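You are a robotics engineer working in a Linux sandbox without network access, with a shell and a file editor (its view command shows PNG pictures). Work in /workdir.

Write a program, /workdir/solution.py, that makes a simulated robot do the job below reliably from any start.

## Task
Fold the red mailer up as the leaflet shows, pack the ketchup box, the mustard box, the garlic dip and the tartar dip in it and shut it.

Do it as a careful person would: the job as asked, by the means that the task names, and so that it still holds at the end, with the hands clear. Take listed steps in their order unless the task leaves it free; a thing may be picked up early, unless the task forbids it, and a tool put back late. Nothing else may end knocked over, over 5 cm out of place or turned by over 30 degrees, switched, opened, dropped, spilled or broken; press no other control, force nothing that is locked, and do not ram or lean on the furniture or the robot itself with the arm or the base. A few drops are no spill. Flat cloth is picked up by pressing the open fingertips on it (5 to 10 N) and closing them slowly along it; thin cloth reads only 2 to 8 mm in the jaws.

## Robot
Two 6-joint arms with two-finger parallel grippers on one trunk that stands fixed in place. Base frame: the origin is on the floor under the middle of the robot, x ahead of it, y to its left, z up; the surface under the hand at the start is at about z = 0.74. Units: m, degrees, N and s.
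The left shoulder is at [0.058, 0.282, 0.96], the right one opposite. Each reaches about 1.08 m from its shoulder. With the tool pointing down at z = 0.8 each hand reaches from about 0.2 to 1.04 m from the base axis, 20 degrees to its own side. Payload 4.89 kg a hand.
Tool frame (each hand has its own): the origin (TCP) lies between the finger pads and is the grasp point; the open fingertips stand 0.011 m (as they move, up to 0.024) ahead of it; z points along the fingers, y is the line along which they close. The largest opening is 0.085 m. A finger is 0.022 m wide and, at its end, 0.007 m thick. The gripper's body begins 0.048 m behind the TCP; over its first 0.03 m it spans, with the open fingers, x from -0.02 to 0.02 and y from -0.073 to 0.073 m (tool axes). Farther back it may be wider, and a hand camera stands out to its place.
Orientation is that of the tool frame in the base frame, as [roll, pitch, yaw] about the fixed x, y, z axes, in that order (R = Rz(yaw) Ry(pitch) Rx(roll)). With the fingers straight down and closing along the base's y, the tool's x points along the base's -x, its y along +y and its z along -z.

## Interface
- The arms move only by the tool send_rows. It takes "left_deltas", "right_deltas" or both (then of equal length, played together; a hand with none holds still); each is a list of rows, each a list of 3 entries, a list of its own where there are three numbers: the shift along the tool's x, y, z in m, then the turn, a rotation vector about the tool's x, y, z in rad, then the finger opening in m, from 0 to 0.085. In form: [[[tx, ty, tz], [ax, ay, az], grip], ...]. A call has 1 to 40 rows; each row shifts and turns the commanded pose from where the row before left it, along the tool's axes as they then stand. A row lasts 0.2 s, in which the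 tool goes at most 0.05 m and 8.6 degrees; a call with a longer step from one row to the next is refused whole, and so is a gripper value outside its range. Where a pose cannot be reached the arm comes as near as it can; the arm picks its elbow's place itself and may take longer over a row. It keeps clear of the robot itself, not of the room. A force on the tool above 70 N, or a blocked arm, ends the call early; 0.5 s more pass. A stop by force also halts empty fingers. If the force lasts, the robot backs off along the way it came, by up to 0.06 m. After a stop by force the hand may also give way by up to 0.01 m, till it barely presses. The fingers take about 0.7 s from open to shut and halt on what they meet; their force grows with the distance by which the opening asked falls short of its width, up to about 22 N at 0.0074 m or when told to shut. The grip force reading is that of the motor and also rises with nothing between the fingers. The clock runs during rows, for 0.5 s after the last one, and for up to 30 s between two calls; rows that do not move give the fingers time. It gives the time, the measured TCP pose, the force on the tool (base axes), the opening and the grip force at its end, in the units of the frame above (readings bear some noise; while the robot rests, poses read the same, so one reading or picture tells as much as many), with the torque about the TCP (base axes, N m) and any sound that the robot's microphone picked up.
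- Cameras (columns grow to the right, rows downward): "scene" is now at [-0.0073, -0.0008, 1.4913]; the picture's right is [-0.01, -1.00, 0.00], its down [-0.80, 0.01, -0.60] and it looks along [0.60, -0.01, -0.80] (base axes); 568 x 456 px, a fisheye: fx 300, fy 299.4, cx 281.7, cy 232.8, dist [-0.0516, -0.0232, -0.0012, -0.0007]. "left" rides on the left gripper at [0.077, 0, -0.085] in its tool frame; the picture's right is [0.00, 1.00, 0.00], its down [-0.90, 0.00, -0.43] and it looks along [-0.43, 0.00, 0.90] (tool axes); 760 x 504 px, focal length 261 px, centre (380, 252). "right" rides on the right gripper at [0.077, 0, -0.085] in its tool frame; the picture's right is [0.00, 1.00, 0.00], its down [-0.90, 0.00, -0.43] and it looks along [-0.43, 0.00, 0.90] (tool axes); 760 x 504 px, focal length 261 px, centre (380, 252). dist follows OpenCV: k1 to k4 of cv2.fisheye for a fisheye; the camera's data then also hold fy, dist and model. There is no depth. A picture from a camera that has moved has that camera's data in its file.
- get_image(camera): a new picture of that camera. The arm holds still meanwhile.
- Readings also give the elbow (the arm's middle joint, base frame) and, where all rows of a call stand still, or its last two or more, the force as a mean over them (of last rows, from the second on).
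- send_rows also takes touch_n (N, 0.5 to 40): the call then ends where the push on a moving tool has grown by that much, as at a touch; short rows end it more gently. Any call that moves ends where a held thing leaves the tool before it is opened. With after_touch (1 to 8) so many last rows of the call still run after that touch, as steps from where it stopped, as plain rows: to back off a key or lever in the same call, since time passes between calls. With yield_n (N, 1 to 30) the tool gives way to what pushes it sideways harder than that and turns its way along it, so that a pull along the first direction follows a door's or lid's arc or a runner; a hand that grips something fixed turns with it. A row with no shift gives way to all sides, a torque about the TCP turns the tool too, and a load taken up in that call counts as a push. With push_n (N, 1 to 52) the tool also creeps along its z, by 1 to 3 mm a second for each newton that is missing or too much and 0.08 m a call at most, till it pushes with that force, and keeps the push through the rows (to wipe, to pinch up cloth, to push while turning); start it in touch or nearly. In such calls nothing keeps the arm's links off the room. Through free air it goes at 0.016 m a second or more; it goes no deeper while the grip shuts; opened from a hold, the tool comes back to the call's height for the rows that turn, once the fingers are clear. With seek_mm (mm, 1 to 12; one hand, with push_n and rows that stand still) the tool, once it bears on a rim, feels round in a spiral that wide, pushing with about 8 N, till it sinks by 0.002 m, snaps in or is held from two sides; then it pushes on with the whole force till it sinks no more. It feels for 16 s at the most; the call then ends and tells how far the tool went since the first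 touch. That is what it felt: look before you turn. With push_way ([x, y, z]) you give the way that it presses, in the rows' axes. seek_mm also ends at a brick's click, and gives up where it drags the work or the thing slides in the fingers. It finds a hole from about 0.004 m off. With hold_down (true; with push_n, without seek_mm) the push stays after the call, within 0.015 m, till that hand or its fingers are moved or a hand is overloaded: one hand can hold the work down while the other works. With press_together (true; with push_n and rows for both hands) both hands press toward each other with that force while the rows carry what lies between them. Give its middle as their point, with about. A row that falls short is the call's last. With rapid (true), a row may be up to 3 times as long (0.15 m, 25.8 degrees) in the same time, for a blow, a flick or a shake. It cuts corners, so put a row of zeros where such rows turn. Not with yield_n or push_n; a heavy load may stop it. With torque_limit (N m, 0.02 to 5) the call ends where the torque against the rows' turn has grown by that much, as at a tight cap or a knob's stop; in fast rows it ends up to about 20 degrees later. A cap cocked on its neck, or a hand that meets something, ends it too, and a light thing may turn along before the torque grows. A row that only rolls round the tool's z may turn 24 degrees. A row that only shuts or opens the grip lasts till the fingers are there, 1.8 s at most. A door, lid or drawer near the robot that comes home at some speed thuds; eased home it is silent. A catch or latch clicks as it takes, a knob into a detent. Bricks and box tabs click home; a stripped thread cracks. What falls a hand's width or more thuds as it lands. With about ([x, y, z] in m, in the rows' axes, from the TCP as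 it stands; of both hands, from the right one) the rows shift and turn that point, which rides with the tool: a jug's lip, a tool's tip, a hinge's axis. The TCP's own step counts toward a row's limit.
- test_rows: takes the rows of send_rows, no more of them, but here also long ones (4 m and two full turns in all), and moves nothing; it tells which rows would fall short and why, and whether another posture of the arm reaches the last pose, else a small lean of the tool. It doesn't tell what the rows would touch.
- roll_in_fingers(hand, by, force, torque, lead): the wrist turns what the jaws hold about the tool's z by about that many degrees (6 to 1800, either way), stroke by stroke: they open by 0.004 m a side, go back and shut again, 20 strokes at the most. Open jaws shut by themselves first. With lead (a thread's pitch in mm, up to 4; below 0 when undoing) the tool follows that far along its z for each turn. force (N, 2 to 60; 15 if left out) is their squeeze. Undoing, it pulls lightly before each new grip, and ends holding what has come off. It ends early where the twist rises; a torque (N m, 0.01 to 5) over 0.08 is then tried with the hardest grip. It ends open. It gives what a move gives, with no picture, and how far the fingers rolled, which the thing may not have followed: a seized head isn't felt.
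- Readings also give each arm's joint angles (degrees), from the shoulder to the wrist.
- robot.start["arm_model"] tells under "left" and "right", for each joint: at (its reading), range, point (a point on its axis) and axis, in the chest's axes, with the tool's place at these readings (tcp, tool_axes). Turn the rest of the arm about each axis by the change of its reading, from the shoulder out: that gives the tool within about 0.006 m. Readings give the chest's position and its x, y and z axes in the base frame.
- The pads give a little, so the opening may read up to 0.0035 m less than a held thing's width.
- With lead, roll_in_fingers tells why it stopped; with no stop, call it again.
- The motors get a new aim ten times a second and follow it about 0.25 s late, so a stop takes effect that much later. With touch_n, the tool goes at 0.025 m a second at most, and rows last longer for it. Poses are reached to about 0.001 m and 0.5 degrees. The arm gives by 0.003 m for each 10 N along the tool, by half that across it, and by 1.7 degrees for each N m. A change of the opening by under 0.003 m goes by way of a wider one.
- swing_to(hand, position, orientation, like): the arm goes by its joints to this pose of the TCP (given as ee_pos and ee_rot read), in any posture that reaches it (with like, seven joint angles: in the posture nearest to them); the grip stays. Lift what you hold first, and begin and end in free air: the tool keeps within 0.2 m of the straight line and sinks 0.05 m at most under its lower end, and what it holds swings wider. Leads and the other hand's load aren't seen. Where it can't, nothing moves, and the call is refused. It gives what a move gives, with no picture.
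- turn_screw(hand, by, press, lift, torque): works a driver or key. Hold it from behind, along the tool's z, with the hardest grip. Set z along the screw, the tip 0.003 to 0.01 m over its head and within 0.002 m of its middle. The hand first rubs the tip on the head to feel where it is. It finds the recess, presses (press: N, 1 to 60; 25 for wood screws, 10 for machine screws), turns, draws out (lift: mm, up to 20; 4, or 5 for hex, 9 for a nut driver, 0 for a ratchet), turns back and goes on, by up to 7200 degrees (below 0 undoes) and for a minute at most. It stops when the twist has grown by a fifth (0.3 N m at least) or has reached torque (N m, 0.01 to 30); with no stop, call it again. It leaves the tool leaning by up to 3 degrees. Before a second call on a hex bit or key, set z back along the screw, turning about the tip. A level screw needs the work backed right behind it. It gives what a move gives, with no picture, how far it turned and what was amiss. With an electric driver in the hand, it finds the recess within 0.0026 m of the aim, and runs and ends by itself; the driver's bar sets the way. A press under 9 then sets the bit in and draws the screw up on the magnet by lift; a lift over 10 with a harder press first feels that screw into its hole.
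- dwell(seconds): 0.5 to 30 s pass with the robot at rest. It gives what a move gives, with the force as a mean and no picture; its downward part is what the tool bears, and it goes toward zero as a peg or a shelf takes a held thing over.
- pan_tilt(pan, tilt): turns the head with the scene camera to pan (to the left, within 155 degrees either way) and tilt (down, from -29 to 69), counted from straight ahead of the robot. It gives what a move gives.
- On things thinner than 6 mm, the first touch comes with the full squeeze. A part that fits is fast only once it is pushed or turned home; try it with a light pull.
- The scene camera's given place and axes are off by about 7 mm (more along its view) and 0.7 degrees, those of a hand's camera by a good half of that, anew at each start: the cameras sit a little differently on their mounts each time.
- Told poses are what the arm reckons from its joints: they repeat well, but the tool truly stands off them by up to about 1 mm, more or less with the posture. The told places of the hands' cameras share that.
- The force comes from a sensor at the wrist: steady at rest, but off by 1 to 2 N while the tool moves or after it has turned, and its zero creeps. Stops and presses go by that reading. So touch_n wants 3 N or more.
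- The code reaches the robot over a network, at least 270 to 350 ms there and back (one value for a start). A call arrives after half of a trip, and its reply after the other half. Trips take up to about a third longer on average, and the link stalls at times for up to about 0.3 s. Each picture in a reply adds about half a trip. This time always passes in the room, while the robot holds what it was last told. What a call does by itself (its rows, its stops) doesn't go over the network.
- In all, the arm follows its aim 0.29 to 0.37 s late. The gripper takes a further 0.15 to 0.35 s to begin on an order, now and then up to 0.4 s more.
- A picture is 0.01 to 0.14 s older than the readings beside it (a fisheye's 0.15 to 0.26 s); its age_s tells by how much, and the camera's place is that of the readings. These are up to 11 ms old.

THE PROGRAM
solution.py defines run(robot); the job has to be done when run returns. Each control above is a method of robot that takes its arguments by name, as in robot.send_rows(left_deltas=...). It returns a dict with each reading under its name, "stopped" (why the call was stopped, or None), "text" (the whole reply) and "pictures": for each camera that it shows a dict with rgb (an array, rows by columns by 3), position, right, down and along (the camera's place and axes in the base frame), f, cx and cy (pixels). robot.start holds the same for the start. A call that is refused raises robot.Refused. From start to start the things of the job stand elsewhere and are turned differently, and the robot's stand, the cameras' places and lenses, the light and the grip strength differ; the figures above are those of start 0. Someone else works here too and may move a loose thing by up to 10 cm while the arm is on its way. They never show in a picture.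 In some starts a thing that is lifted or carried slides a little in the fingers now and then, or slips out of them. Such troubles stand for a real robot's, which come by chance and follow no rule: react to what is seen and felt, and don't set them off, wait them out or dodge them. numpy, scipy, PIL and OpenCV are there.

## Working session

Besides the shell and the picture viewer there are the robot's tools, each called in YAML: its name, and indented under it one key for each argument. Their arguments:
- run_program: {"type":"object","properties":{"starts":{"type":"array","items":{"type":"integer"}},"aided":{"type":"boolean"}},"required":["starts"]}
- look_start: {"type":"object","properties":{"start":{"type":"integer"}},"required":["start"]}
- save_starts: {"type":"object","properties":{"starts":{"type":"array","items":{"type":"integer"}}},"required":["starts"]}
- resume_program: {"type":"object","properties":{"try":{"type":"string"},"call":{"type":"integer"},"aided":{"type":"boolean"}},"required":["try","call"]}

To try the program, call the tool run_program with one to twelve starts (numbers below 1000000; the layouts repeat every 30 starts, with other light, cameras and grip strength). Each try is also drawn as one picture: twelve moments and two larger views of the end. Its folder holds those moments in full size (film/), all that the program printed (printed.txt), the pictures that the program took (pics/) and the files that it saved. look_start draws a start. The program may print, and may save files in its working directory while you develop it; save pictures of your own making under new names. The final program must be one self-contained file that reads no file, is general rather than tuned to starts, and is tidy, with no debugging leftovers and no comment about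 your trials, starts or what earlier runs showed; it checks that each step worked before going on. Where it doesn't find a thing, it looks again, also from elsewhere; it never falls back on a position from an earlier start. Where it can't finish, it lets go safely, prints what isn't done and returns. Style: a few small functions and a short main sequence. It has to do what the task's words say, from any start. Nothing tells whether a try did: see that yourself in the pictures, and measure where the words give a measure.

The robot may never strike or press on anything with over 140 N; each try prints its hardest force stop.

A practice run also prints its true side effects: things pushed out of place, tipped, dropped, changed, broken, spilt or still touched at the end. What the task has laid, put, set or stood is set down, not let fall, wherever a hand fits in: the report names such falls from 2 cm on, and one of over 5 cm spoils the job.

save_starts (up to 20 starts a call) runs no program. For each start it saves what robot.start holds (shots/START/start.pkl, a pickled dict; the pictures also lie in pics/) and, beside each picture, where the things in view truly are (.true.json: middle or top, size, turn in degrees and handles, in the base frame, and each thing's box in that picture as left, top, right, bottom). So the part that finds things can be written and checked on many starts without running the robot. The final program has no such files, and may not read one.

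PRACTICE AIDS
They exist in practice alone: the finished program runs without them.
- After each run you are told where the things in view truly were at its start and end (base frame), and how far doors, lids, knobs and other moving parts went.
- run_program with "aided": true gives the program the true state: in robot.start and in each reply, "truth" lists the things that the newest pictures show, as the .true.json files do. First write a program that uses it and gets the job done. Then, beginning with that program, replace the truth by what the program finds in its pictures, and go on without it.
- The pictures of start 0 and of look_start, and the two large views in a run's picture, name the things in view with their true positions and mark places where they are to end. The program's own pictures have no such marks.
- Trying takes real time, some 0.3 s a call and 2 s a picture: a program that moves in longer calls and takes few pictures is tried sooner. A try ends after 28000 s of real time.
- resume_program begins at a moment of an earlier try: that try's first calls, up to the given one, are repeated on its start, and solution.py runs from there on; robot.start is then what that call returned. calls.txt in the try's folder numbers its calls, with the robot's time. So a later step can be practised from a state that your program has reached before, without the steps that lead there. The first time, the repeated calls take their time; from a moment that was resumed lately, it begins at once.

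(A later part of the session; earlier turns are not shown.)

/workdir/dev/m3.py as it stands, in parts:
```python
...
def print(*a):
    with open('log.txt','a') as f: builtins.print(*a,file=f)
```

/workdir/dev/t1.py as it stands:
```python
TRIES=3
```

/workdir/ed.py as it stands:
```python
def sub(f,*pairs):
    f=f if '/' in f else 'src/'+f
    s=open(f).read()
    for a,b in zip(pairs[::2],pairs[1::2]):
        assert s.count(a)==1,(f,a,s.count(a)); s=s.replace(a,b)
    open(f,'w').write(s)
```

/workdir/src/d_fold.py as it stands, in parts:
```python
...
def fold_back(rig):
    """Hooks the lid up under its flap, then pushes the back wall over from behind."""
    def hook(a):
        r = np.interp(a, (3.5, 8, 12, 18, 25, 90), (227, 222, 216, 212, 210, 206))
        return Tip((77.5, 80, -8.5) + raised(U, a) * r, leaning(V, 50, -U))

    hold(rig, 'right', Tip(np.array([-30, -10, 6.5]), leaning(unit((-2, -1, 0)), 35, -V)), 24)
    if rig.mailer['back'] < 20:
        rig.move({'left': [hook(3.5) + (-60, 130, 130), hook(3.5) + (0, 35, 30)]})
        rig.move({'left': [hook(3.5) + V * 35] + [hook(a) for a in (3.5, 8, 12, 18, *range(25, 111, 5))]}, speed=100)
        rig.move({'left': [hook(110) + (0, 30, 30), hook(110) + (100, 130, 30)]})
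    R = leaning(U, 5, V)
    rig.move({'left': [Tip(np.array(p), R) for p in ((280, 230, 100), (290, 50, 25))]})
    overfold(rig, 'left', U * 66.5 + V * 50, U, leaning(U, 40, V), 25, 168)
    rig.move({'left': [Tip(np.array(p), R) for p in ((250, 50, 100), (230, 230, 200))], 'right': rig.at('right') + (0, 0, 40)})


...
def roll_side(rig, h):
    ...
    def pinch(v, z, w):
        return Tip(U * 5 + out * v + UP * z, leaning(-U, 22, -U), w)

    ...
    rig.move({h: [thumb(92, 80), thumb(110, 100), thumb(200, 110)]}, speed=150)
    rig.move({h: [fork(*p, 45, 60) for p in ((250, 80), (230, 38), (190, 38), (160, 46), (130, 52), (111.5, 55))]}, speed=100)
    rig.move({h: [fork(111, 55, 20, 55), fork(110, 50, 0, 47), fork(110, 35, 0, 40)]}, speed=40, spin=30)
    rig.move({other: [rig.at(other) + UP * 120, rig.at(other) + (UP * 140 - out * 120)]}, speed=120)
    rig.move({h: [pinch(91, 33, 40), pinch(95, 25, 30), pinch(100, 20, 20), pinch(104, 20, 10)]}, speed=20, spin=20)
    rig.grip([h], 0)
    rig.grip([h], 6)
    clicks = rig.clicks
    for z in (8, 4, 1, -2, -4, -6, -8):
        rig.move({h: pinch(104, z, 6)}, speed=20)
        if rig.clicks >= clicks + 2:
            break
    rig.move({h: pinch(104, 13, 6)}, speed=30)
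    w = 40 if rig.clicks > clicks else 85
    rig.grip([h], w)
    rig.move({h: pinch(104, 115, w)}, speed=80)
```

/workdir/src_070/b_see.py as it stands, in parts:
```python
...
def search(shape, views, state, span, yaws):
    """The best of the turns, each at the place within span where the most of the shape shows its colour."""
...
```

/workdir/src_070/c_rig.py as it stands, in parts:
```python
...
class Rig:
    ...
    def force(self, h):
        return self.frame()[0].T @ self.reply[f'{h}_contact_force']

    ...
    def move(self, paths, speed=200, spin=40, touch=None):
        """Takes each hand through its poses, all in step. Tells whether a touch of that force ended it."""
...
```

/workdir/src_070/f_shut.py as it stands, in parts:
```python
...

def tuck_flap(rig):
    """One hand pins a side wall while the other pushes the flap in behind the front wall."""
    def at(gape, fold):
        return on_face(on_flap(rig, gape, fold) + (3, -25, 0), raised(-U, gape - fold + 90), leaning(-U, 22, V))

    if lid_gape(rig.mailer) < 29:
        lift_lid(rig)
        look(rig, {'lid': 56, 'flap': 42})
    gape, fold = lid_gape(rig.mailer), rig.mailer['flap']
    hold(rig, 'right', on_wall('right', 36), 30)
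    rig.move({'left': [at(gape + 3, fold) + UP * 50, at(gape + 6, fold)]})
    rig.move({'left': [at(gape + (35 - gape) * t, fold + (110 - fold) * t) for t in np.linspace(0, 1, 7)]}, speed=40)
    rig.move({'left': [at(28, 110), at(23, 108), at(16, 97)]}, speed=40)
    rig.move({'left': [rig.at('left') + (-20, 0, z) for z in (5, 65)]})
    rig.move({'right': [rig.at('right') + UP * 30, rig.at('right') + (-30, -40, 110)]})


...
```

resume_program:
  try: "070_start13"
  call: 210
  aided: true

```text
start 13: the program ran to its end; ended at 504 s after 13 calls; force stops 0; side effects: sampler is still touched; sampler right inner is still touched; sampler right roll is still touched; picture: runs/076_start13/film.png
truly, at the start (base frame, m): red mailer middle [0.501, 0.198, 0.741], turned 53.0 degrees; ketchup box middle [0.344, -0.303, 0.758], turned 170.0 degrees; red mailer inside top [0.498, 0.2, 0.743], turned 53.0 degrees; mustard box middle [0.369, -0.221, 0.758], turned 170.0 degrees; garlic dip middle [0.477, -0.329, 0.758], turned 80.0 degrees; tartar dip middle [0.492, -0.246, 0.758], turned 80.0 degrees; mailer leaflet middle [0.727, -0.213, 0.873], turned -104.0 degrees; red mailer right front ear middle [0.662, 0.244, 0.741], turned to -0.0 degrees (shut 90.0, open 0.0); red mailer right outer wall middle [0.588, 0.311, 0.741], turned to 0.0 degrees (shut 90.0, open 0.0); red mailer right wall top middle [0.611, 0.341, 0.741], turned to 0.0 degrees (shut 90.0, open 0.0); red mailer front wall middle [0.581, 0.136, 0.741], turned to 0.0 degrees (shut 90.0, open 0.0); red mailer right inner wall middle [0.633, 0.371, 0.741], turned to 0.0 degrees (shut 90.0, open 0.0); sampler tray middle [0.415, -0.275, 0.748], turned 80.0 degrees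; red mailer right back ear middle [0.504, 0.365, 0.741], turned to 0.0 degrees (shut 90.0, open 0.0); red mailer back wall middle [0.421, 0.259, 0.741], turned to -0.0 degrees (shut 90.0, open 0.0); teal t-shirt middle [0.411, -0.569, 0.784], its own corners (two of the hem, then the upper outer ends) [[0.423, -0.638, 0.741], [0.419, -0.428, 0.749], [0.472, -0.515, 0.741], [0.462, -0.554, 0.741]], the middle of its top edge [0.484, -0.499, 0.741], 14% lying open
truly, at the end (base frame, m): red mailer middle [0.454, 0.222, 0.741], turned -88.0 degrees; ketchup box middle [0.344, -0.303, 0.758], turned 170.0 degrees; red mailer inside top [0.458, 0.222, 0.743], turned -88.0 degrees; mustard box middle [0.369, -0.221, 0.758], turned 170.0 degrees; garlic dip middle [0.477, -0.329, 0.758], turned 80.0 degrees; tartar dip middle [0.492, -0.246, 0.758], turned 80.0 degrees; red mailer right wall top middle [0.459, 0.117, 0.811], turned to 74.6 degrees (shut 90.0, open 0.0); red mailer left inner wall middle [0.45, 0.324, 0.777], turned to 93.5 degrees (shut 90.0, open 0.0); red mailer right inner wall middle [0.457, 0.149, 0.794], turned to 47.8 degrees (shut 90.0, open 0.0); red mailer left outer wall middle [0.45, 0.331, 0.776], turned to 89.6 degrees (shut 90.0, open 0.0); red mailer right outer wall middle [0.459, 0.114, 0.776], turned to 90.0 degrees (shut 90.0, open 0.0); red mailer left front ear middle [0.41, 0.326, 0.777], turned to 89.5 degrees (shut 90.0, open 0.0); red mailer left back ear middle [0.49, 0.329, 0.777], turned to 89.5 degrees (shut 90.0, open 0.0); red mailer left wall top middle [0.45, 0.327, 0.811], turned to 85.9 degrees (shut 90.0, open 0.0); red mailer right front ear middle [0.419, 0.116, 0.777], turned to 89.6 degrees (shut 90.0, open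 0.0); red mailer right back ear middle [0.499, 0.119, 0.777], turned to 89.6 degrees (shut 90.0, open 0.0)
truly, parts that move: red mailer right front ear turns from 90 (shut) to 0 (open) degrees: -0 at the start, -0 to 106.9 on the way, 89.6 at the end; red mailer right outer wall turns from 90 (shut) to 0 (open) degrees: 0 at the start, 0 to 91.6 on the way, 90 at the end; red mailer right wall top turns from 90 (shut) to 0 (open) degrees: 0 at the start, 0 to 74.6 on the way, 74.6 at the end; red mailer front wall turns from 90 (shut) to 0 (open) degrees: 0 at the start, 0 to 84.5 on the way, 84.5 at the end; red mailer right inner wall turns from 90 (shut) to 0 (open) degrees: 0 at the start, 0 to 68.7 on the way, 47.8 at the end; red mailer right back ear turns from 90 (shut) to 0 (open) degrees: 0 at the start, 0 to 106.6 on the way, 89.6 at the end; red mailer back wall turns from 90 (shut) to 0 (open) degrees: -0 at the start, -0 to 84.5 on the way, 84.5 at the end; red mailer right lid wing turns from 90 (shut) to 0 (open) degrees: 0.1 at the start, 0.1 to 0.1 on the way, 0.1 at the end
done
```

```bash
cd /workdir && grep -h XX runs/07[56]*/log.txt
```

```text
XX (150, 74) 53/2/45 alpha80 B [153.6,62.2] tip [158.8,71.8] d,n [8.6,6.8] F [-1,-1,0]
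XX (125, 82) 70/3/50 alpha58 B [134.2,72.6] tip [134.0,79.7] d,n [6.2,3.6] F [-1,-1,1]
XX (108, 85) 82/3/50 alpha46 B [118.9,76.4] tip [117.0,82.5] d,n [5.6,2.9] F [0,0,0]
XX (99, 85) 88/3/49 alpha40 B [110.3,77.2] tip [107.5,82.9] d,n [5.9,2.6] F [-1,-1,0]
XX (95, 82) 90/4/52 alpha34 B [107.4,77.2] tip [103.8,82.0] d,n [5.7,2.0] F [-1,-1,3]
XX (92, 77) 91/10/59 alpha20 B [106.2,77.1] tip [101.2,80.5] d,n [5.9,1.5] F [-4,-4,12]
XX (90.3, 71.5) 91/20/68 alpha0 B [104.4,76.7] tip [98.8,78.7] d,n [5.7,2.0] F [-5,-3,21]
XX (90, 66.5) 88/88/49 alpha-46 B [103.8,70.9] tip [97.2,71.8] d,n [3.9,5.3] F [-2,3,14]
XX (150, 74) 57/2/46 alpha74 B [148.9,65.4] tip [152.8,71.9] d,n [5.2,5.5] F [-1,0,-1]
XX (125, 82) 75/3/47 alpha55 B [127.2,74.8] tip [128.1,80.2] d,n [3.9,3.8] F [-1,-2,1]
XX (108, 85) 86/3/47 alpha44 B [112.7,77.1] tip [111.1,82.5] d,n [4.9,2.8] F [-1,0,-1]
XX (99, 85) 90/5/49 alpha36 B [107.2,77.2] tip [102.4,83.2] d,n [7.4,2.1] F [0,-2,0]
XX (95, 82) 91/10/59 alpha20 B [105.9,77.1] tip [98.9,81.3] d,n [8.0,1.5] F [0,-5,4]
XX (92, 77) 92/17/68 alpha4 B [104.2,76.8] tip [96.2,79.4] d,n [8.2,2.0] F [-1,-7,10]
XX (90.3, 71.5) 91/50/69 alpha-30 B [102.0,74.7] tip [91.9,74.6] d,n [8.8,4.9] F [-1,-1,12]
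XX (90, 66.5) 90/74/48 alpha-32 B [101.7,72.4] tip [91.1,72.6] d,n [8.8,5.8] F [-1,1,16]
```

```bash
cd /workdir; for s in 0 2; do grep -e fold_back runs/070_start$s/log.txt -e 'overfold' | head -9 | cut -c1-190; grep '^@@ #' runs/070_start$s/log.txt | sed -n 4p | cut -c1-200; echo; done; for d in runs/070_*; do echo $d $(grep -c . $d/log.txt); grep -e tuck_flap -e press_lid $d/log.txt | sed -n '2,3p;7p' | sed -e 's/ gar=.*//' -e 's/ ket=.*//' -e 's/ mus=.*//' -e 's/ tar=.*//' -e 's/tuck_flap//' -e 's/^#[0-9]* [0-9]*s//' | tr '\n' ' ' | cut -c1-260; echo; done
```

```text
#46 90s fold_back |l[305,115,36] w0 F[0,1,0] (r[0,-3,17]) 
#47 97s fold_back |l[8,80,186] w0 F[0,2,2] (r[1,-3,17]) BW=76 L=45 TF=55
#48 99s fold_back |l[108,211,215] w0 F[0,0,0] (r[0,-3,17]) BW=22
#49 103s fold_back |l[292,51,26] w0 F[0,3,1] (r[0,-3,16]) BW=17 L=20 M=[452,223,741,-10,0] TF=52
#50 108s overfold |l[37,51,47] w0 F[6,1,3] (r[-3,-3,17]) BW=135 L=-17 M=[449,221,741,-12,0]
#51 110s overfold |l[23,54,26] w0 F[10,8,19] (r[-4,-3,16]) BW=158 L=-58 LBE=-64 RBE=-64
#52 112s overfold |l[97,51,50] w0 F[-2,-1,-2] (r[-5,-2,18]) BW=93 L=-20 LBE=-35
#53 116s fold_back |l[231,231,200] w0 F[-3,-1,-1] |r[-31,-10,36] w0 F[2,1,-3] BW=81 RBE=-35
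#79 164s overfold (l[-7,-4,39]) |r[-39,-86,51] w0 F[-5,-1,0] FW=129
@@ #56 real253 [450.9,221.1,-11.5] BW82 L-16 TF38 LBE-34 RBE-35 ag0.96 err[1.9,0.1,0.5] L+3 TF+9

#45 89s fold_back |l[305,115,36] w0 F[-1,1,0] (r[-8,-2,27]) 
#46 95s fold_back |l[7,80,186] w0 F[0,0,2] (r[-6,-3,27]) BW=78 L=44 TF=55
#47 97s fold_back |l[107,210,215] w0 F[-2,0,0] (r[-7,-3,27]) BW=23
#48 102s fold_back |l[291,50,25] w0 F[-3,-2,1] (r[-7,-2,26]) L=16 TF=47
#49 106s overfold |l[36,50,46] w0 F[5,-2,3] (r[-8,-3,25]) BW=127 L=-5
#50 108s overfold |l[21,50,30] w0 F[8,-1,40] (r[-7,-3,25]) BW=150 L=-37 LBE=-32 RBE=-32
#51 111s overfold |l[96,50,49] w0 F[-2,-2,2] (r[-7,-2,27]) BW=86 L=-17 LBE=-25 TF=37
#52 114s fold_back |l[231,231,201] w0 F[-2,-3,1] |r[-30,-11,37] w0 F[-5,0,5] BW=79 RBE=-25
#78 161s overfold (l[-8,-2,43]) |r[-39,-86,50] w0 F[-5,0,1] FW=128
@@ #55 real241 [450.8,218.6,1.1] BW79 L-16 TF38 LBE-26 RBE-25 ag0.93 err[-0.2,-0.4,0.1] 

runs/070_start0 318
  |l[-47,-22,119] w0 F[-16,6,7] (r[-2,-3,25]) L=64 M=[610,226,742,-3,0] RIW=91 TF=97   |l[-60,-24,79] w0 F[-7,1,4] (r[-1,-3,25]) L=81 TF=91  press_lid |l[-26,21,70] w0 F[1,0,4] L=96 TF=82 

runs/070_start1 319
  |l[-48,-24,119] w0 F[-10,0,7] (r[-1,4,23]) BW=84 L=62 RIW=92 RWT=88 TF=101   |l[-63,-24,78] w0 F[-6,-2,4] (r[0,4,23]) L=81 M=[609,304,741,-2,0] TF=92  press_lid |l[-27,20,71] w0 F[1,0,4] L=96 TF=83 

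runs/070_start13 209

runs/070_start14 320
  |l[-48,-23,118] w0 F[-8,7,5] (r[-1,0,22]) BW=85 L=62 M=[606,245,742,-2,0] TF=98   |l[-62,-24,77] w0 F[-3,4,4] (r[-1,0,22]) L=81 TF=91  press_lid |l[-28,21,70] w0 F[0,0,3] L=97 TF=82 

runs/070_start2 318
  |l[-46,-23,120] w0 F[-11,2,8] (r[1,0,22]) L=61 M=[604,221,742,-1,0] TF=104   |l[-61,-24,78] w0 F[-7,0,4] (r[2,1,22]) L=80 TF=94  press_lid |l[-27,21,72] w0 F[0,0,3] L=96 LWT=86 TF=83 

runs/070_start27 319
  |l[-45,-24,118] w0 F[-11,1,7] (r[-3,-5,27]) L=62 M=[601,254,742,-1,0] RWT=90 TF=105   |l[-59,-25,78] w0 F[-5,-3,4] (r[-3,-5,27]) L=75 RLW=89 TF=100  press_lid |l[-26,20,70] w0 F[-1,0,2] L=97 LWT=87 RWT=88 TF=82 

runs/070_start29 323
  |l[-47,-24,119] w0 F[-4,-1,6] (r[2,-4,21]) L=62 RWT=88 TF=98   |l[-61,-24,79] w0 F[1,-3,5] (r[2,-4,20]) L=80 M=[606,289,741,-1,0] TF=91  press_lid |l[-27,20,72] w0 F[1,0,4] L=96 TF=83 

runs/070_start3 317
  |l[-48,-25,119] w0 F[-7,3,2] (r[-1,-4,23]) BW=85 L=61 TF=101   |l[-63,-24,78] w0 F[-3,4,0] (r[-1,-4,24]) L=80 TF=92  press_lid |l[-26,20,71] w0 F[1,1,2] L=96 LWT=86 TF=83 
```

```bash
cd /workdir && cat > yw.py <<'E'
import glob,re,sys
for d in sorted(sum([glob.glob(f'runs/{r}_*') for r in sys.argv[1:]],[])):
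    o=d[5:]; last=None; on=False; k=0; pt=''
    for l in open(d+'/log.txt'):
        if l.startswith('@@ cal'): on=True
        if l[0]=='#':
            tag=l.split()[2]; k=k+1 if tag==pt else 1; pt=tag
        m=re.search(r' M=(\[\S+\])',l)
        if m:
            v=eval(m[1])
            if on and last and (abs(v[3]-last[3])>2 or max(abs(v[0]-last[0]),abs(v[1]-last[1]))>6 or v[4]>3) and not(tag=='fold_wings' and v[4]<4): o+=f' {tag}{k}({v[0]-last[0]},{v[1]-last[1]},{v[3]-last[3]}°,t{v[4]})'
            last=v
    print(o)
E
python3 yw.py 063 070; grep -B12 '^#46 ' runs/070_start0/log.txt | cut -c1-160
```

```text
063_start10 fold_back4(1,-8,-11°,t0)
063_start13
063_start16
063_start2 slide_blank1(19,5,-2°,t0) fold_wings5(131,6,0°,t31) fold_wings2(0,-2,1°,t30) leave_wing3(-4,-58,6°,t0)
063_start27
063_start28 hold3(0,8,0°,t0)
063_start5 fold_back4(0,-1,-3°,t0) recover2(36,0,6°,t0)
063_start8
070_start0 fold_back4(2,-7,-11°,t0)
070_start1 roll_side7(-1,7,0°,t0) roll_side8(1,-7,0°,t0)
070_start13 roll_side7(0,-17,-4°,t0) roll_side19(4,-7,0°,t24) look1(-72,-96,23°,t54) look2(-12,-37,46°,t83) recover1(0,-3,4°,t84) recover2(28,-26,-21°,t79)
070_start14
070_start2
070_start27
070_start29
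070_start3
#33 65s skim |l[345,0,1]z1.4 w0 F[0,0,0] (r[-2,-2,18]) 
#34 67s lift_edge |l[337,0,2]z1.6 w0 F[6,0,0] (r[-2,-2,17]) 
#35 68s lift_edge |l[337,0,2]z2.1 w0 F[12,1,0] (r[-2,-2,18]) 
#36 72s lift_edge |l[271,0,64] w0 F[2,2,16] (r[-1,-2,16]) TF=93
#37 73s lift_edge |l[347,0,83] w0 F[0,0,-1] (r[-3,-2,17]) TF=45
#38 75s let_go |l[347,0,115] w0 F[-1,-1,-1] |r[160,-1,115] w0 F[2,1,-4] 
#39 78s look |l[31,170,200] w0 F[0,0,-1] |r[30,-171,200] w0 F[0,1,0] 
@@ #41 real161 [451.5,229.9,1.1] TF50 ag0.95 err[1.5,-0.1,0.1] TF+5
#42 84s hold |r[-30,-10,21] w0 F[2,1,-4] 
   confirm ag0.94 [0.0,0.2,-0.1]
#44 86s hold |r[-31,-11,6]z6.3 w0 F[1,-2,12] 
#45 87s hold |r[-31,-11,6]z6.3 w0 F[1,-4,17] 
#46 90s fold_back |l[305,115,36] w0 F[0,1,0] (r[0,-3,17]) 
```

```bash
cd /workdir && python3 - <<'E'
from ed import sub
sub('d_fold.py',"((280, 230, 100), (290, 50, 25))","((310, 230, 100), (318, 50, 25))",
"""    for z in (8, 4, 1, -2, -4, -6, -8):
        rig.move({h: pinch(104, z, 6)}, speed=20)
        if rig.clicks >= clicks + 2:
""","""    for z in (8, 4, 1, *range(-2, -15, -2)):
        rig.move({h: pinch(104, z, 6)}, speed=20)
        if rig.clicks >= clicks + 2 or rig.force(h)[2] > 52:
""")
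E
./mk.sh dev/dbg.py dev/t1.py
```

```text
04:24:11
```

run_program:
  starts: [34,36,37,39,41,42,45,47,48,49]
  aided: true

```text
start 34: the program ran to its end; ended at 792 s after 367 calls; force stops 0; side effects: none; picture: runs/077_start34/film.png
truly, at the start (base frame, m): red mailer middle [0.421, 0.186, 0.741], turned -114.0 degrees; ketchup box middle [0.316, -0.241, 0.758], turned 121.0 degrees; red mailer inside top [0.424, 0.184, 0.743], turned -114.0 degrees; mustard box middle [0.393, -0.205, 0.758], turned 121.0 degrees; garlic dip middle [0.384, -0.357, 0.758], turned 31.0 degrees; tartar dip middle [0.456, -0.313, 0.758], turned 31.0 degrees; red mailer lid middle [0.604, 0.105, 0.741], turned to 0.0 degrees (shut 90.0, open 0.0); red mailer back wall middle [0.513, 0.145, 0.741], turned to -0.0 degrees (shut 90.0, open 0.0); red mailer tuck flap middle [0.692, 0.066, 0.741], turned to -0.0 degrees (shut 90.0, open 0.0); red mailer right lid wing middle [0.555, -0.008, 0.741], turned to 0.0 degrees (shut 90.0, open 0.0); red mailer left lid wing middle [0.655, 0.217, 0.741], turned to 0.0 degrees (shut 90.0, open 0.0); mailer leaflet middle [0.764, -0.241, 0.873], turned -91.0 degrees; red mailer right back ear middle [0.457, 0.022, 0.741], turned to 0.0 degrees (shut 90.0, open 0.0); red mailer left back ear middle [0.566, 0.269, 0.741], turned to 0.0 degrees (shut 90.0, open 0.0); teal t-shirt middle [0.411, -0.619, 0.784], its own corners (two of the hem, then the upper outer ends) [[0.423, -0.688, 0.741], [0.419, -0.478, 0.749], [0.472, -0.565, 0.741], [0.462, -0.604, 0.741]], the middle of its top edge [0.484, -0.549, 0.741], 14% lying open; sampler tray middle [0.384, -0.276, 0.748], turned 31.0 degrees
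truly, at the end (base frame, m): red mailer middle [0.605, 0.219, 0.741], turned -91.0 degrees; red mailer left wall top middle [0.607, 0.324, 0.811], turned to 87.2 degrees (shut 90.0, open 0.0); red mailer right wall top middle [0.603, 0.113, 0.811], turned to 86.2 degrees (shut 90.0, open 0.0); red mailer left front ear middle [0.568, 0.325, 0.777], turned to 89.6 degrees (shut 90.0, open 0.0); red mailer right front ear middle [0.564, 0.114, 0.777], turned to 89.6 degrees (shut 90.0, open 0.0); red mailer left lid wing middle [0.614, 0.316, 0.783], turned to 89.1 degrees (shut 90.0, open 0.0); red mailer right lid wing middle [0.61, 0.121, 0.783], turned to 89.1 degrees (shut 90.0, open 0.0); red mailer left outer wall middle [0.607, 0.327, 0.776], turned to 89.6 degrees (shut 90.0, open 0.0); red mailer right outer wall middle [0.603, 0.11, 0.776], turned to 89.6 degrees (shut 90.0, open 0.0); red mailer left inner wall middle [0.607, 0.32, 0.777], turned to 92.2 degrees (shut 90.0, open 0.0); red mailer right inner wall middle [0.603, 0.117, 0.777], turned to 93.2 degrees (shut 90.0, open 0.0); red mailer lid middle [0.613, 0.218, 0.809], turned to 96.0 degrees (shut 90.0, open 0.0); red mailer tuck flap middle [0.545, 0.22, 0.778], turned to 82.7 degrees (shut 90.0, open 0.0); red mailer front wall middle [0.536, 0.22, 0.776], turned to 85.9 degrees (shut 90.0, open 0.0); red mailer back wall middle [0.675, 0.217, 0.776], turned to 84.6 degrees (shut 90.0, open 0.0); mailer leaflet middle [0.764, -0.241, 0.873], turned -91.0 degrees
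truly, parts that move: red mailer lid turns from 90 (shut) to 0 (open) degrees: 0 at the start, -37.6 to 96 on the way, 96 at the end; red mailer back wall turns from 90 (shut) to 0 (open) degrees: -0 at the start, -0 to 149.4 on the way, 84.6 at the end; red mailer tuck flap turns from 90 (shut) to 0 (open) degrees: -0 at the start, -0 to 102.5 on the way, 82.7 at the end; red mailer right lid wing turns from 90 (shut) to 0 (open) degrees: 0 at the start, 0 to 92.5 on the way, 89.1 at the end; red mailer left lid wing turns from 90 (shut) to 0 (open) degrees: 0 at the start, 0 to 90.7 on the way, 89.1 at the end; red mailer right back ear turns from 90 (shut) to 0 (open) degrees: 0 at the start, -32 to 156.6 on the way, 89.5 at the end; red mailer left back ear turns from 90 (shut) to 0 (open) degrees: 0 at the start, -32 to 160.2 on the way, 89.6 at the end; red mailer left outer wall turns from 90 (shut) to 0 (open) degrees: 0 at the start, 0 to 90.3 on the way, 89.6 at the end
The mailer is folded, packed and shut.

start 36: the program ran to its end; ended at 775 s after 360 calls; force stops 0; side effects: none; picture: runs/077_start36/film.png
truly, at the start (base frame, m): red mailer middle [0.456, 0.168, 0.741], turned -80.0 degrees; ketchup box middle [0.649, -0.211, 0.758], turned -16.0 degrees; red mailer inside top [0.46, 0.169, 0.743], turned -80.0 degrees; mustard box middle [0.616, -0.289, 0.758], turned -16.0 degrees; garlic dip middle [0.52, -0.171, 0.758], turned -106.0 degrees; tartar dip middle [0.497, -0.252, 0.758], turned -106.0 degrees; red mailer lid middle [0.653, 0.204, 0.741], turned to 0.0 degrees (shut 90.0, open 0.0); red mailer back wall middle [0.556, 0.186, 0.741], turned to -0.0 degrees (shut 90.0, open 0.0); sampler tray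 middle [0.576, -0.231, 0.748], turned -106.0 degrees; red mailer right lid wing middle [0.676, 0.083, 0.741], turned to 0.0 degrees (shut 90.0, open 0.0); red mailer tuck flap middle [0.748, 0.221, 0.741], turned to -0.0 degrees (shut 90.0, open 0.0); red mailer left lid wing middle [0.632, 0.325, 0.741], turned to 0.0 degrees (shut 90.0, open 0.0); red mailer right back ear middle [0.578, 0.053, 0.741], turned to 0.0 degrees (shut 90.0, open 0.0); red mailer left back ear middle [0.53, 0.318, 0.741], turned to 0.0 degrees (shut 90.0, open 0.0); red mailer right outer wall middle [0.482, 0.027, 0.741], turned to 0.0 degrees (shut 90.0, open 0.0); red mailer left outer wall middle [0.431, 0.309, 0.741], turned to 0.0 degrees (shut 90.0, open 0.0)
truly, at the end (base frame, m): red mailer middle [0.601, 0.228, 0.741], turned -92.0 degrees; red mailer right wall top middle [0.597, 0.123, 0.811], turned to 87.0 degrees (shut 90.0, open 0.0); red mailer left wall top middle [0.605, 0.333, 0.811], turned to 83.7 degrees (shut 90.0, open 0.0); red mailer right front ear middle [0.557, 0.124, 0.777], turned to 89.5 degrees (shut 90.0, open 0.0); red mailer left front ear middle [0.566, 0.334, 0.777], turned to 89.5 degrees (shut 90.0, open 0.0); red mailer right lid wing middle [0.604, 0.13, 0.783], turned to 89.1 degrees (shut 90.0, open 0.0); red mailer right outer wall middle [0.597, 0.119, 0.776], turned to 89.6 degrees (shut 90.0, open 0.0); red mailer right inner wall middle [0.597, 0.126, 0.777], turned to 92.4 degrees (shut 90.0, open 0.0); red mailer left lid wing middle [0.612, 0.325, 0.783], turned to 89.1 degrees (shut 90.0, open 0.0); red mailer left outer wall middle [0.605, 0.336, 0.776], turned to 89.6 degrees (shut 90.0, open 0.0); red mailer left inner wall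 middle [0.605, 0.329, 0.777], turned to 95.7 degrees (shut 90.0, open 0.0); red mailer lid middle [0.609, 0.227, 0.809], turned to 96.3 degrees (shut 90.0, open 0.0); red mailer tuck flap middle [0.541, 0.23, 0.777], turned to 82.4 degrees (shut 90.0, open 0.0); red mailer front wall middle [0.531, 0.231, 0.776], turned to 84.6 degrees (shut 90.0, open 0.0); red mailer back wall middle [0.671, 0.225, 0.776], turned to 84.6 degrees (shut 90.0, open 0.0); sampler tray middle [0.576, -0.231, 0.748], turned -106.0 degrees
truly, parts that move: red mailer lid turns from 90 (shut) to 0 (open) degrees: 0 at the start, -36.8 to 96.3 on the way, 96.3 at the end; red mailer back wall turns from 90 (shut) to 0 (open) degrees: -0 at the start, -0 to 149 on the way, 84.6 at the end; red mailer right lid wing turns from 90 (shut) to 0 (open) degrees: 0 at the start, -0.3 to 91.8 on the way, 89.1 at the end; red mailer tuck flap turns from 90 (shut) to 0 (open) degrees: -0 at the start, -0 to 104 on the way, 82.4 at the end; red mailer left lid wing turns from 90 (shut) to 0 (open) degrees: 0 at the start, 0 to 93.3 on the way, 89.1 at the end; red mailer right back ear turns from 90 (shut) to 0 (open) degrees: 0 at the start, -22.8 to 156 on the way, 89.5 at the end; red mailer left back ear turns from 90 (shut) to 0 (open) degrees: 0 at the start, -30.8 to 160.9 on the way, 89.5 at the end; red mailer right outer wall turns from 90 (shut) to 0 (open) degrees: 0 at the start, -0.1 to 90.4 on the way, 89.6 at the end
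The mailer is folded, packed and shut.

start 37: the program ran to its end; ended at 791 s after 393 calls; force stops 0; side effects: none; picture: runs/077_start37/film.png
truly, at the start (base frame, m): red mailer middle [0.45, 0.233, 0.741], turned -68.0 degrees; ketchup box middle [0.452, -0.238, 0.758], turned -80.0 degrees; red mailer inside top [0.454, 0.234, 0.743], turned -68.0 degrees; mustard box middle [0.366, -0.243, 0.758], turned -80.0 degrees; garlic dip middle [0.43, -0.105, 0.758], turned -170.0 degrees; tartar dip middle [0.347, -0.119, 0.758], turned -170.0 degrees; mailer leaflet middle [0.721, -0.167, 0.873], turned -91.0 degrees; red mailer lid middle [0.636, 0.307, 0.741], turned to 0.0 degrees (shut 90.0, open 0.0); red mailer tuck flap middle [0.725, 0.343, 0.741], turned to -0.0 degrees (shut 90.0, open 0.0); red mailer right lid wing middle [0.683, 0.193, 0.741], turned to 0.0 degrees (shut 90.0, open 0.0); sampler tray middle [0.401, -0.181, 0.748], turned -170.0 degrees; red mailer back wall middle [0.544, 0.27, 0.741], turned to -0.0 degrees (shut 90.0, open 0.0); red mailer left lid wing middle [0.592, 0.422, 0.741], turned to 0.0 degrees (shut 90.0, open 0.0); red mailer right back ear middle [0.593, 0.144, 0.741], turned to 0.0 degrees (shut 90.0, open 0.0); red mailer right inner wall middle [0.531, 0.03, 0.741], turned to 0.0 degrees (shut 90.0, open 0.0); red mailer left back ear middle [0.493, 0.395, 0.741], turned to 0.0 degrees (shut 90.0, open 0.0)
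truly, at the end (base frame, m): red mailer middle [0.611, 0.247, 0.741], turned -92.0 degrees; red mailer left wall top middle [0.616, 0.352, 0.811], turned to 87.0 degrees (shut 90.0, open 0.0); red mailer right wall top middle [0.607, 0.142, 0.811], turned to 86.5 degrees (shut 90.0, open 0.0); red mailer left front ear middle [0.576, 0.354, 0.777], turned to 89.5 degrees (shut 90.0, open 0.0); red mailer right front ear middle [0.567, 0.144, 0.777], turned to 89.5 degrees (shut 90.0, open 0.0); red mailer left lid wing middle [0.623, 0.344, 0.784], turned to 89.1 degrees (shut 90.0, open 0.0); red mailer left outer wall middle [0.616, 0.355, 0.776], turned to 89.6 degrees (shut 90.0, open 0.0); red mailer right lid wing middle [0.614, 0.149, 0.784], turned to 89.1 degrees (shut 90.0, open 0.0); red mailer left inner wall middle [0.616, 0.348, 0.777], turned to 92.4 degrees (shut 90.0, open 0.0); red mailer right outer wall middle [0.607, 0.139, 0.776], turned to 89.6 degrees (shut 90.0, open 0.0); red mailer right inner wall middle [0.607, 0.146, 0.777], turned to 92.9 degrees (shut 90.0, open 0.0); red mailer lid middle [0.619, 0.247, 0.81], turned to 96.0 degrees (shut 90.0, open 0.0); red mailer tuck flap middle [0.551, 0.25, 0.778], turned to 82.7 degrees (shut 90.0, open 0.0); red mailer front wall middle [0.542, 0.25, 0.776], turned to 84.7 degrees (shut 90.0, open 0.0); red mailer back wall middle [0.681, 0.244, 0.776], turned to 84.6 degrees (shut 90.0, open 0.0); mailer leaflet middle [0.721, -0.167, 0.873], turned -91.0 degrees
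truly, parts that move: red mailer lid turns from 90 (shut) to 0 (open) degrees: 0 at the start, -37.1 to 96 on the way, 96 at the end; red mailer tuck flap turns from 90 (shut) to 0 (open) degrees: -0 at the start, -0 to 101.6 on the way, 82.7 at the end; red mailer right lid wing turns from 90 (shut) to 0 (open) degrees: 0 at the start, 0 to 91.5 on the way, 89.1 at the end; red mailer back wall turns from 90 (shut) to 0 (open) degrees: -0 at the start, -0 to 149.4 on the way, 84.6 at the end; red mailer left lid wing turns from 90 (shut) to 0 (open) degrees: 0 at the start, 0 to 92 on the way, 89.1 at the end; red mailer right back ear turns from 90 (shut) to 0 (open) degrees: 0 at the start, -31.9 to 154.7 on the way, 89.5 at the end; red mailer right inner wall turns from 90 (shut) to 0 (open) degrees: 0 at the start, 0 to 110.1 on the way, 92.9 at the end; red mailer left back ear turns from 90 (shut) to 0 (open) degrees: 0 at the start, -31.9 to 162.5 on the way, 89.6 at the end
The mailer is folded, packed and shut.

start 39: the program ran to its end; ended at 784 s after 378 calls; force stops 0; side effects: none; picture: runs/077_start39/film.png
truly, at the start (base frame, m): red mailer middle [0.483, 0.184, 0.741], turned -85.0 degrees; ketchup box middle [0.513, -0.283, 0.758], turned 139.0 degrees; red mailer inside top [0.487, 0.184, 0.743], turned -85.0 degrees; mustard box middle [0.576, -0.226, 0.758], turned 139.0 degrees; garlic dip middle [0.613, -0.374, 0.758], turned 49.0 degrees; tartar dip middle [0.668, -0.311, 0.758], turned 49.0 degrees; red mailer right back ear middle [0.594, 0.057, 0.741], turned to 0.0 degrees (shut 90.0, open 0.0); red mailer right lid wing middle [0.694, 0.078, 0.741], turned to 0.0 degrees (shut 90.0, open 0.0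); red mailer back wall middle [0.584, 0.192, 0.741], turned to -0.0 degrees (shut 90.0, open 0.0); red mailer lid middle [0.683, 0.2, 0.741], turned to 0.0 degrees (shut 90.0, open 0.0); red mailer right outer wall middle [0.495, 0.041, 0.741], turned to 0.0 degrees (shut 90.0, open 0.0); sampler tray middle [0.588, -0.296, 0.748], turned 49.0 degrees; red mailer right wall top middle [0.498, 0.003, 0.741], turned to 0.0 degrees (shut 90.0, open 0.0); red mailer right inner wall middle [0.501, -0.034, 0.741], turned to 0.0 degrees (shut 90.0, open 0.0); red mailer tuck flap middle [0.778, 0.209, 0.741], turned to -0.0 degrees (shut 90.0, open 0.0); red mailer left back ear middle [0.571, 0.326, 0.741], turned to 0.0 degrees (shut 90.0, open 0.0)
truly, at the end (base frame, m): red mailer middle [0.505, 0.224, 0.741], turned -90.0 degrees; ketchup box middle [0.511, 0.158, 0.753], turned 179.0 degrees; red mailer inside top [0.509, 0.224, 0.743], turned -90.0 degrees; mustard box middle [0.514, 0.197, 0.753], turned 179.0 degrees; garlic dip middle [0.542, 0.258, 0.753], turned 48.0 degrees; tartar dip middle [0.67, -0.312, 0.758], turned 47.0 degrees; red mailer right lid wing middle [0.603, 0.101, 0.871], turned to 0.2 degrees (shut 90.0, open 0.0); red mailer right wall top middle [0.505, 0.118, 0.811], turned to 84.5 degrees (shut 90.0, open 0.0); red mailer left lid wing middle [0.602, 0.347, 0.871], turned to 0.1 degrees (shut 90.0, open 0.0); red mailer left wall top middle [0.504, 0.329, 0.811], turned to 85.1 degrees (shut 90.0, open 0.0); red mailer right front ear middle [0.465, 0.118, 0.777], turned to 89.5 degrees (shut 90.0, open 0.0); red mailer right outer wall middle [0.505, 0.115, 0.776], turned to 89.6 degrees (shut 90.0, open 0.0); red mailer right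 inner wall middle [0.505, 0.122, 0.777], turned to 94.9 degrees (shut 90.0, open 0.0); red mailer left front ear middle [0.464, 0.328, 0.777], turned to 89.5 degrees (shut 90.0, open 0.0); red mailer left outer wall middle [0.504, 0.332, 0.776], turned to 89.6 degrees (shut 90.0, open 0.0); red mailer left inner wall middle [0.504, 0.325, 0.777], turned to 94.3 degrees (shut 90.0, open 0.0)
truly, parts that move: red mailer right back ear turns from 90 (shut) to 0 (open) degrees: 0 at the start, -22.2 to 156.7 on the way, 89.5 at the end; red mailer right lid wing turns from 90 (shut) to 0 (open) degrees: 0 at the start, 0 to 0.2 on the way, 0.2 at the end; red mailer back wall turns from 90 (shut) to 0 (open) degrees: -0 at the start, -0 to 148.8 on the way, 84.4 at the end; red mailer lid turns from 90 (shut) to 0 (open) degrees: 0 at the start, -37.4 to 46.9 on the way, -16.6 at the end; red mailer right outer wall turns from 90 (shut) to 0 (open) degrees: 0 at the start, -0.1 to 90.4 on the way, 89.6 at the end; red mailer right wall top turns from 90 (shut) to 0 (open) degrees: 0 at the start, -2.6 to 84.5 on the way, 84.5 at the end; red mailer right inner wall turns from 90 (shut) to 0 (open) degrees: 0 at the start, 0 to 110.6 on the way, 94.9 at the end; red mailer tuck flap turns from 90 (shut) to 0 (open) degrees: -0 at the start, -0 to 96.7 on the way, 38 at the end
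Not done: packing the sauces, shutting the mailer (pack tartar dip: the mailer has been moved).

start 41: the program ran to its end; ended at 761 s after 360 calls; force stops 0; side effects: none; picture: runs/077_start41/film.png
truly, at the start (base frame, m): red mailer middle [0.495, 0.245, 0.741], turned -87.0 degrees; ketchup box middle [0.562, -0.336, 0.758], turned -94.0 degrees; red mailer inside top [0.499, 0.245, 0.743], turned -87.0 degrees; mustard box middle [0.478, -0.32, 0.758], turned -94.0 degrees; garlic dip middle [0.573, -0.202, 0.758], turned 176.0 degrees; tartar dip middle [0.489, -0.196, 0.758], turned 176.0 degrees; red mailer right back ear middle [0.602, 0.115, 0.741], turned to 0.0 degrees (shut 90.0, open 0.0); red mailer right outer wall middle [0.502, 0.102, 0.741], turned to 0.0 degrees (shut 90.0, open 0.0); red mailer back wall middle [0.596, 0.25, 0.741], turned to -0.0 degrees (shut 90.0, open 0.0); red mailer right wall top middle [0.504, 0.064, 0.741], turned to 0.0 degrees (shut 90.0, open 0.0); red mailer right lid wing middle [0.703, 0.133, 0.741], turned to 0.0 degrees (shut 90.0, open 0.0); red mailer right inner wall middle [0.506, 0.027, 0.741], turned to 0.0 degrees (shut 90.0, open 0.0); sampler tray middle [0.526, -0.269, 0.748], turned 176.0 degrees; red mailer lid middle [0.695, 0.255, 0.741], turned to 0.0 degrees (shut 90.0, open 0.0); red mailer right front ear middle [0.402, 0.104, 0.741], turned to -0.0 degrees (shut 90.0, open 0.0); teal t-shirt middle [0.511, -0.569, 0.784], its own corners (two of the hem, then the upper outer ends) [[0.523, -0.638, 0.741], [0.519, -0.428, 0.749], [0.572, -0.515, 0.741], [0.562, -0.554, 0.741]], the middle of its top edge [0.584, -0.499, 0.741], 14% lying open
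truly, at the end (base frame, m): red mailer middle [0.609, 0.23, 0.741], turned -93.0 degrees; red mailer right wall top middle [0.604, 0.125, 0.811], turned to 86.4 degrees (shut 90.0, open 0.0); red mailer left wall top middle [0.614, 0.335, 0.811], turned to 86.9 degrees (shut 90.0, open 0.0); red mailer right front ear middle [0.564, 0.126, 0.777], turned to 89.5 degrees (shut 90.0, open 0.0); red mailer left front ear middle [0.574, 0.337, 0.777], turned to 89.5 degrees (shut 90.0, open 0.0); red mailer right lid wing middle [0.611, 0.132, 0.783], turned to 89.1 degrees (shut 90.0, open 0.0); red mailer left lid wing middle [0.62, 0.327, 0.783], turned to 89.1 degrees (shut 90.0, open 0.0); red mailer right outer wall middle [0.604, 0.121, 0.776], turned to 89.6 degrees (shut 90.0, open 0.0); red mailer left outer wall middle [0.614, 0.338, 0.776], turned to 89.6 degrees (shut 90.0, open 0.0); red mailer right inner wall middle [0.604, 0.128, 0.777], turned to 93.0 degrees (shut 90.0, open 0.0); red mailer left inner wall middle [0.613, 0.331, 0.777], turned to 92.5 degrees (shut 90.0, open 0.0); red mailer lid middle [0.617, 0.229, 0.809], turned to 96.1 degrees (shut 90.0, open 0.0); red mailer tuck flap middle [0.548, 0.232, 0.778], turned to 82.6 degrees (shut 90.0, open 0.0); red mailer front wall middle [0.539, 0.233, 0.776], turned to 84.6 degrees (shut 90.0, open 0.0); red mailer back wall middle [0.678, 0.226, 0.776], turned to 84.6 degrees (shut 90.0, open 0.0); mailer leaflet middle [0.787, -0.194, 0.873], turned -99.0 degrees
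truly, parts that move: red mailer right back ear turns from 90 (shut) to 0 (open) degrees: 0 at the start, -24.2 to 157.1 on the way, 89.6 at the end; red mailer right outer wall turns from 90 (shut) to 0 (open) degrees: 0 at the start, -0.1 to 91.5 on the way, 89.6 at the end; red mailer back wall turns from 90 (shut) to 0 (open) degrees: -0 at the start, -0 to 149.2 on the way, 84.6 at the end; red mailer right wall top turns from 90 (shut) to 0 (open) degrees: 0 at the start, -2.8 to 88 on the way, 86.4 at the end; red mailer right lid wing turns from 90 (shut) to 0 (open) degrees: 0 at the start, -0.1 to 91.8 on the way, 89.1 at the end; red mailer right inner wall turns from 90 (shut) to 0 (open) degrees: 0 at the start, 0 to 117.8 on the way, 93 at the end; red mailer lid turns from 90 (shut) to 0 (open) degrees: 0 at the start, -37.8 to 96.1 on the way, 96.1 at the end; red mailer right front ear turns from 90 (shut) to 0 (open) degrees: -0 at the start, -73.7 to 158.8 on the way, 89.5 at the end
The mailer is folded, packed and shut.

start 42: the program ran to its end; ended at 764 s after 358 calls; force stops 0; side effects: none; picture: runs/077_start42/film.png
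truly, at the start (base frame, m): red mailer middle [0.445, 0.242, 0.741], turned -85.0 degrees; ketchup box middle [0.404, -0.399, 0.758], turned 179.0 degrees; red mailer inside top [0.449, 0.243, 0.743], turned -85.0 degrees; mustard box middle [0.415, -0.315, 0.758], turned 179.0 degrees; garlic dip middle [0.539, -0.403, 0.758], turned 89.0 degrees; tartar dip middle [0.54, -0.319, 0.758], turned 89.0 degrees; red mailer right back ear middle [0.556, 0.117, 0.741], turned to 0.0 degrees (shut 90.0, open 0.0); red mailer right lid wing middle [0.657, 0.138, 0.741], turned to 0.0 degrees (shut 90.0, open 0.0); red mailer right wall top middle [0.461, 0.062, 0.741], turned to 0.0 degrees (shut 90.0, open 0.0); red mailer right outer wall middle [0.458, 0.1, 0.741], turned to 0.0 degrees (shut 90.0, open 0.0); red mailer right inner wall middle [0.465, 0.025, 0.741], turned to 0.0 degrees (shut 90.0, open 0.0); red mailer back wall middle [0.546, 0.251, 0.741], turned to -0.0 degrees (shut 90.0, open 0.0); red mailer lid middle [0.645, 0.26, 0.741], turned to 0.0 degrees (shut 90.0, open 0.0); sampler tray middle [0.469, -0.36, 0.748], turned 89.0 degrees; mailer leaflet middle [0.734, -0.22, 0.873], turned -84.0 degrees; red mailer tuck flap middle [0.74, 0.269, 0.741], turned to -0.0 degrees (shut 90.0, open 0.0)
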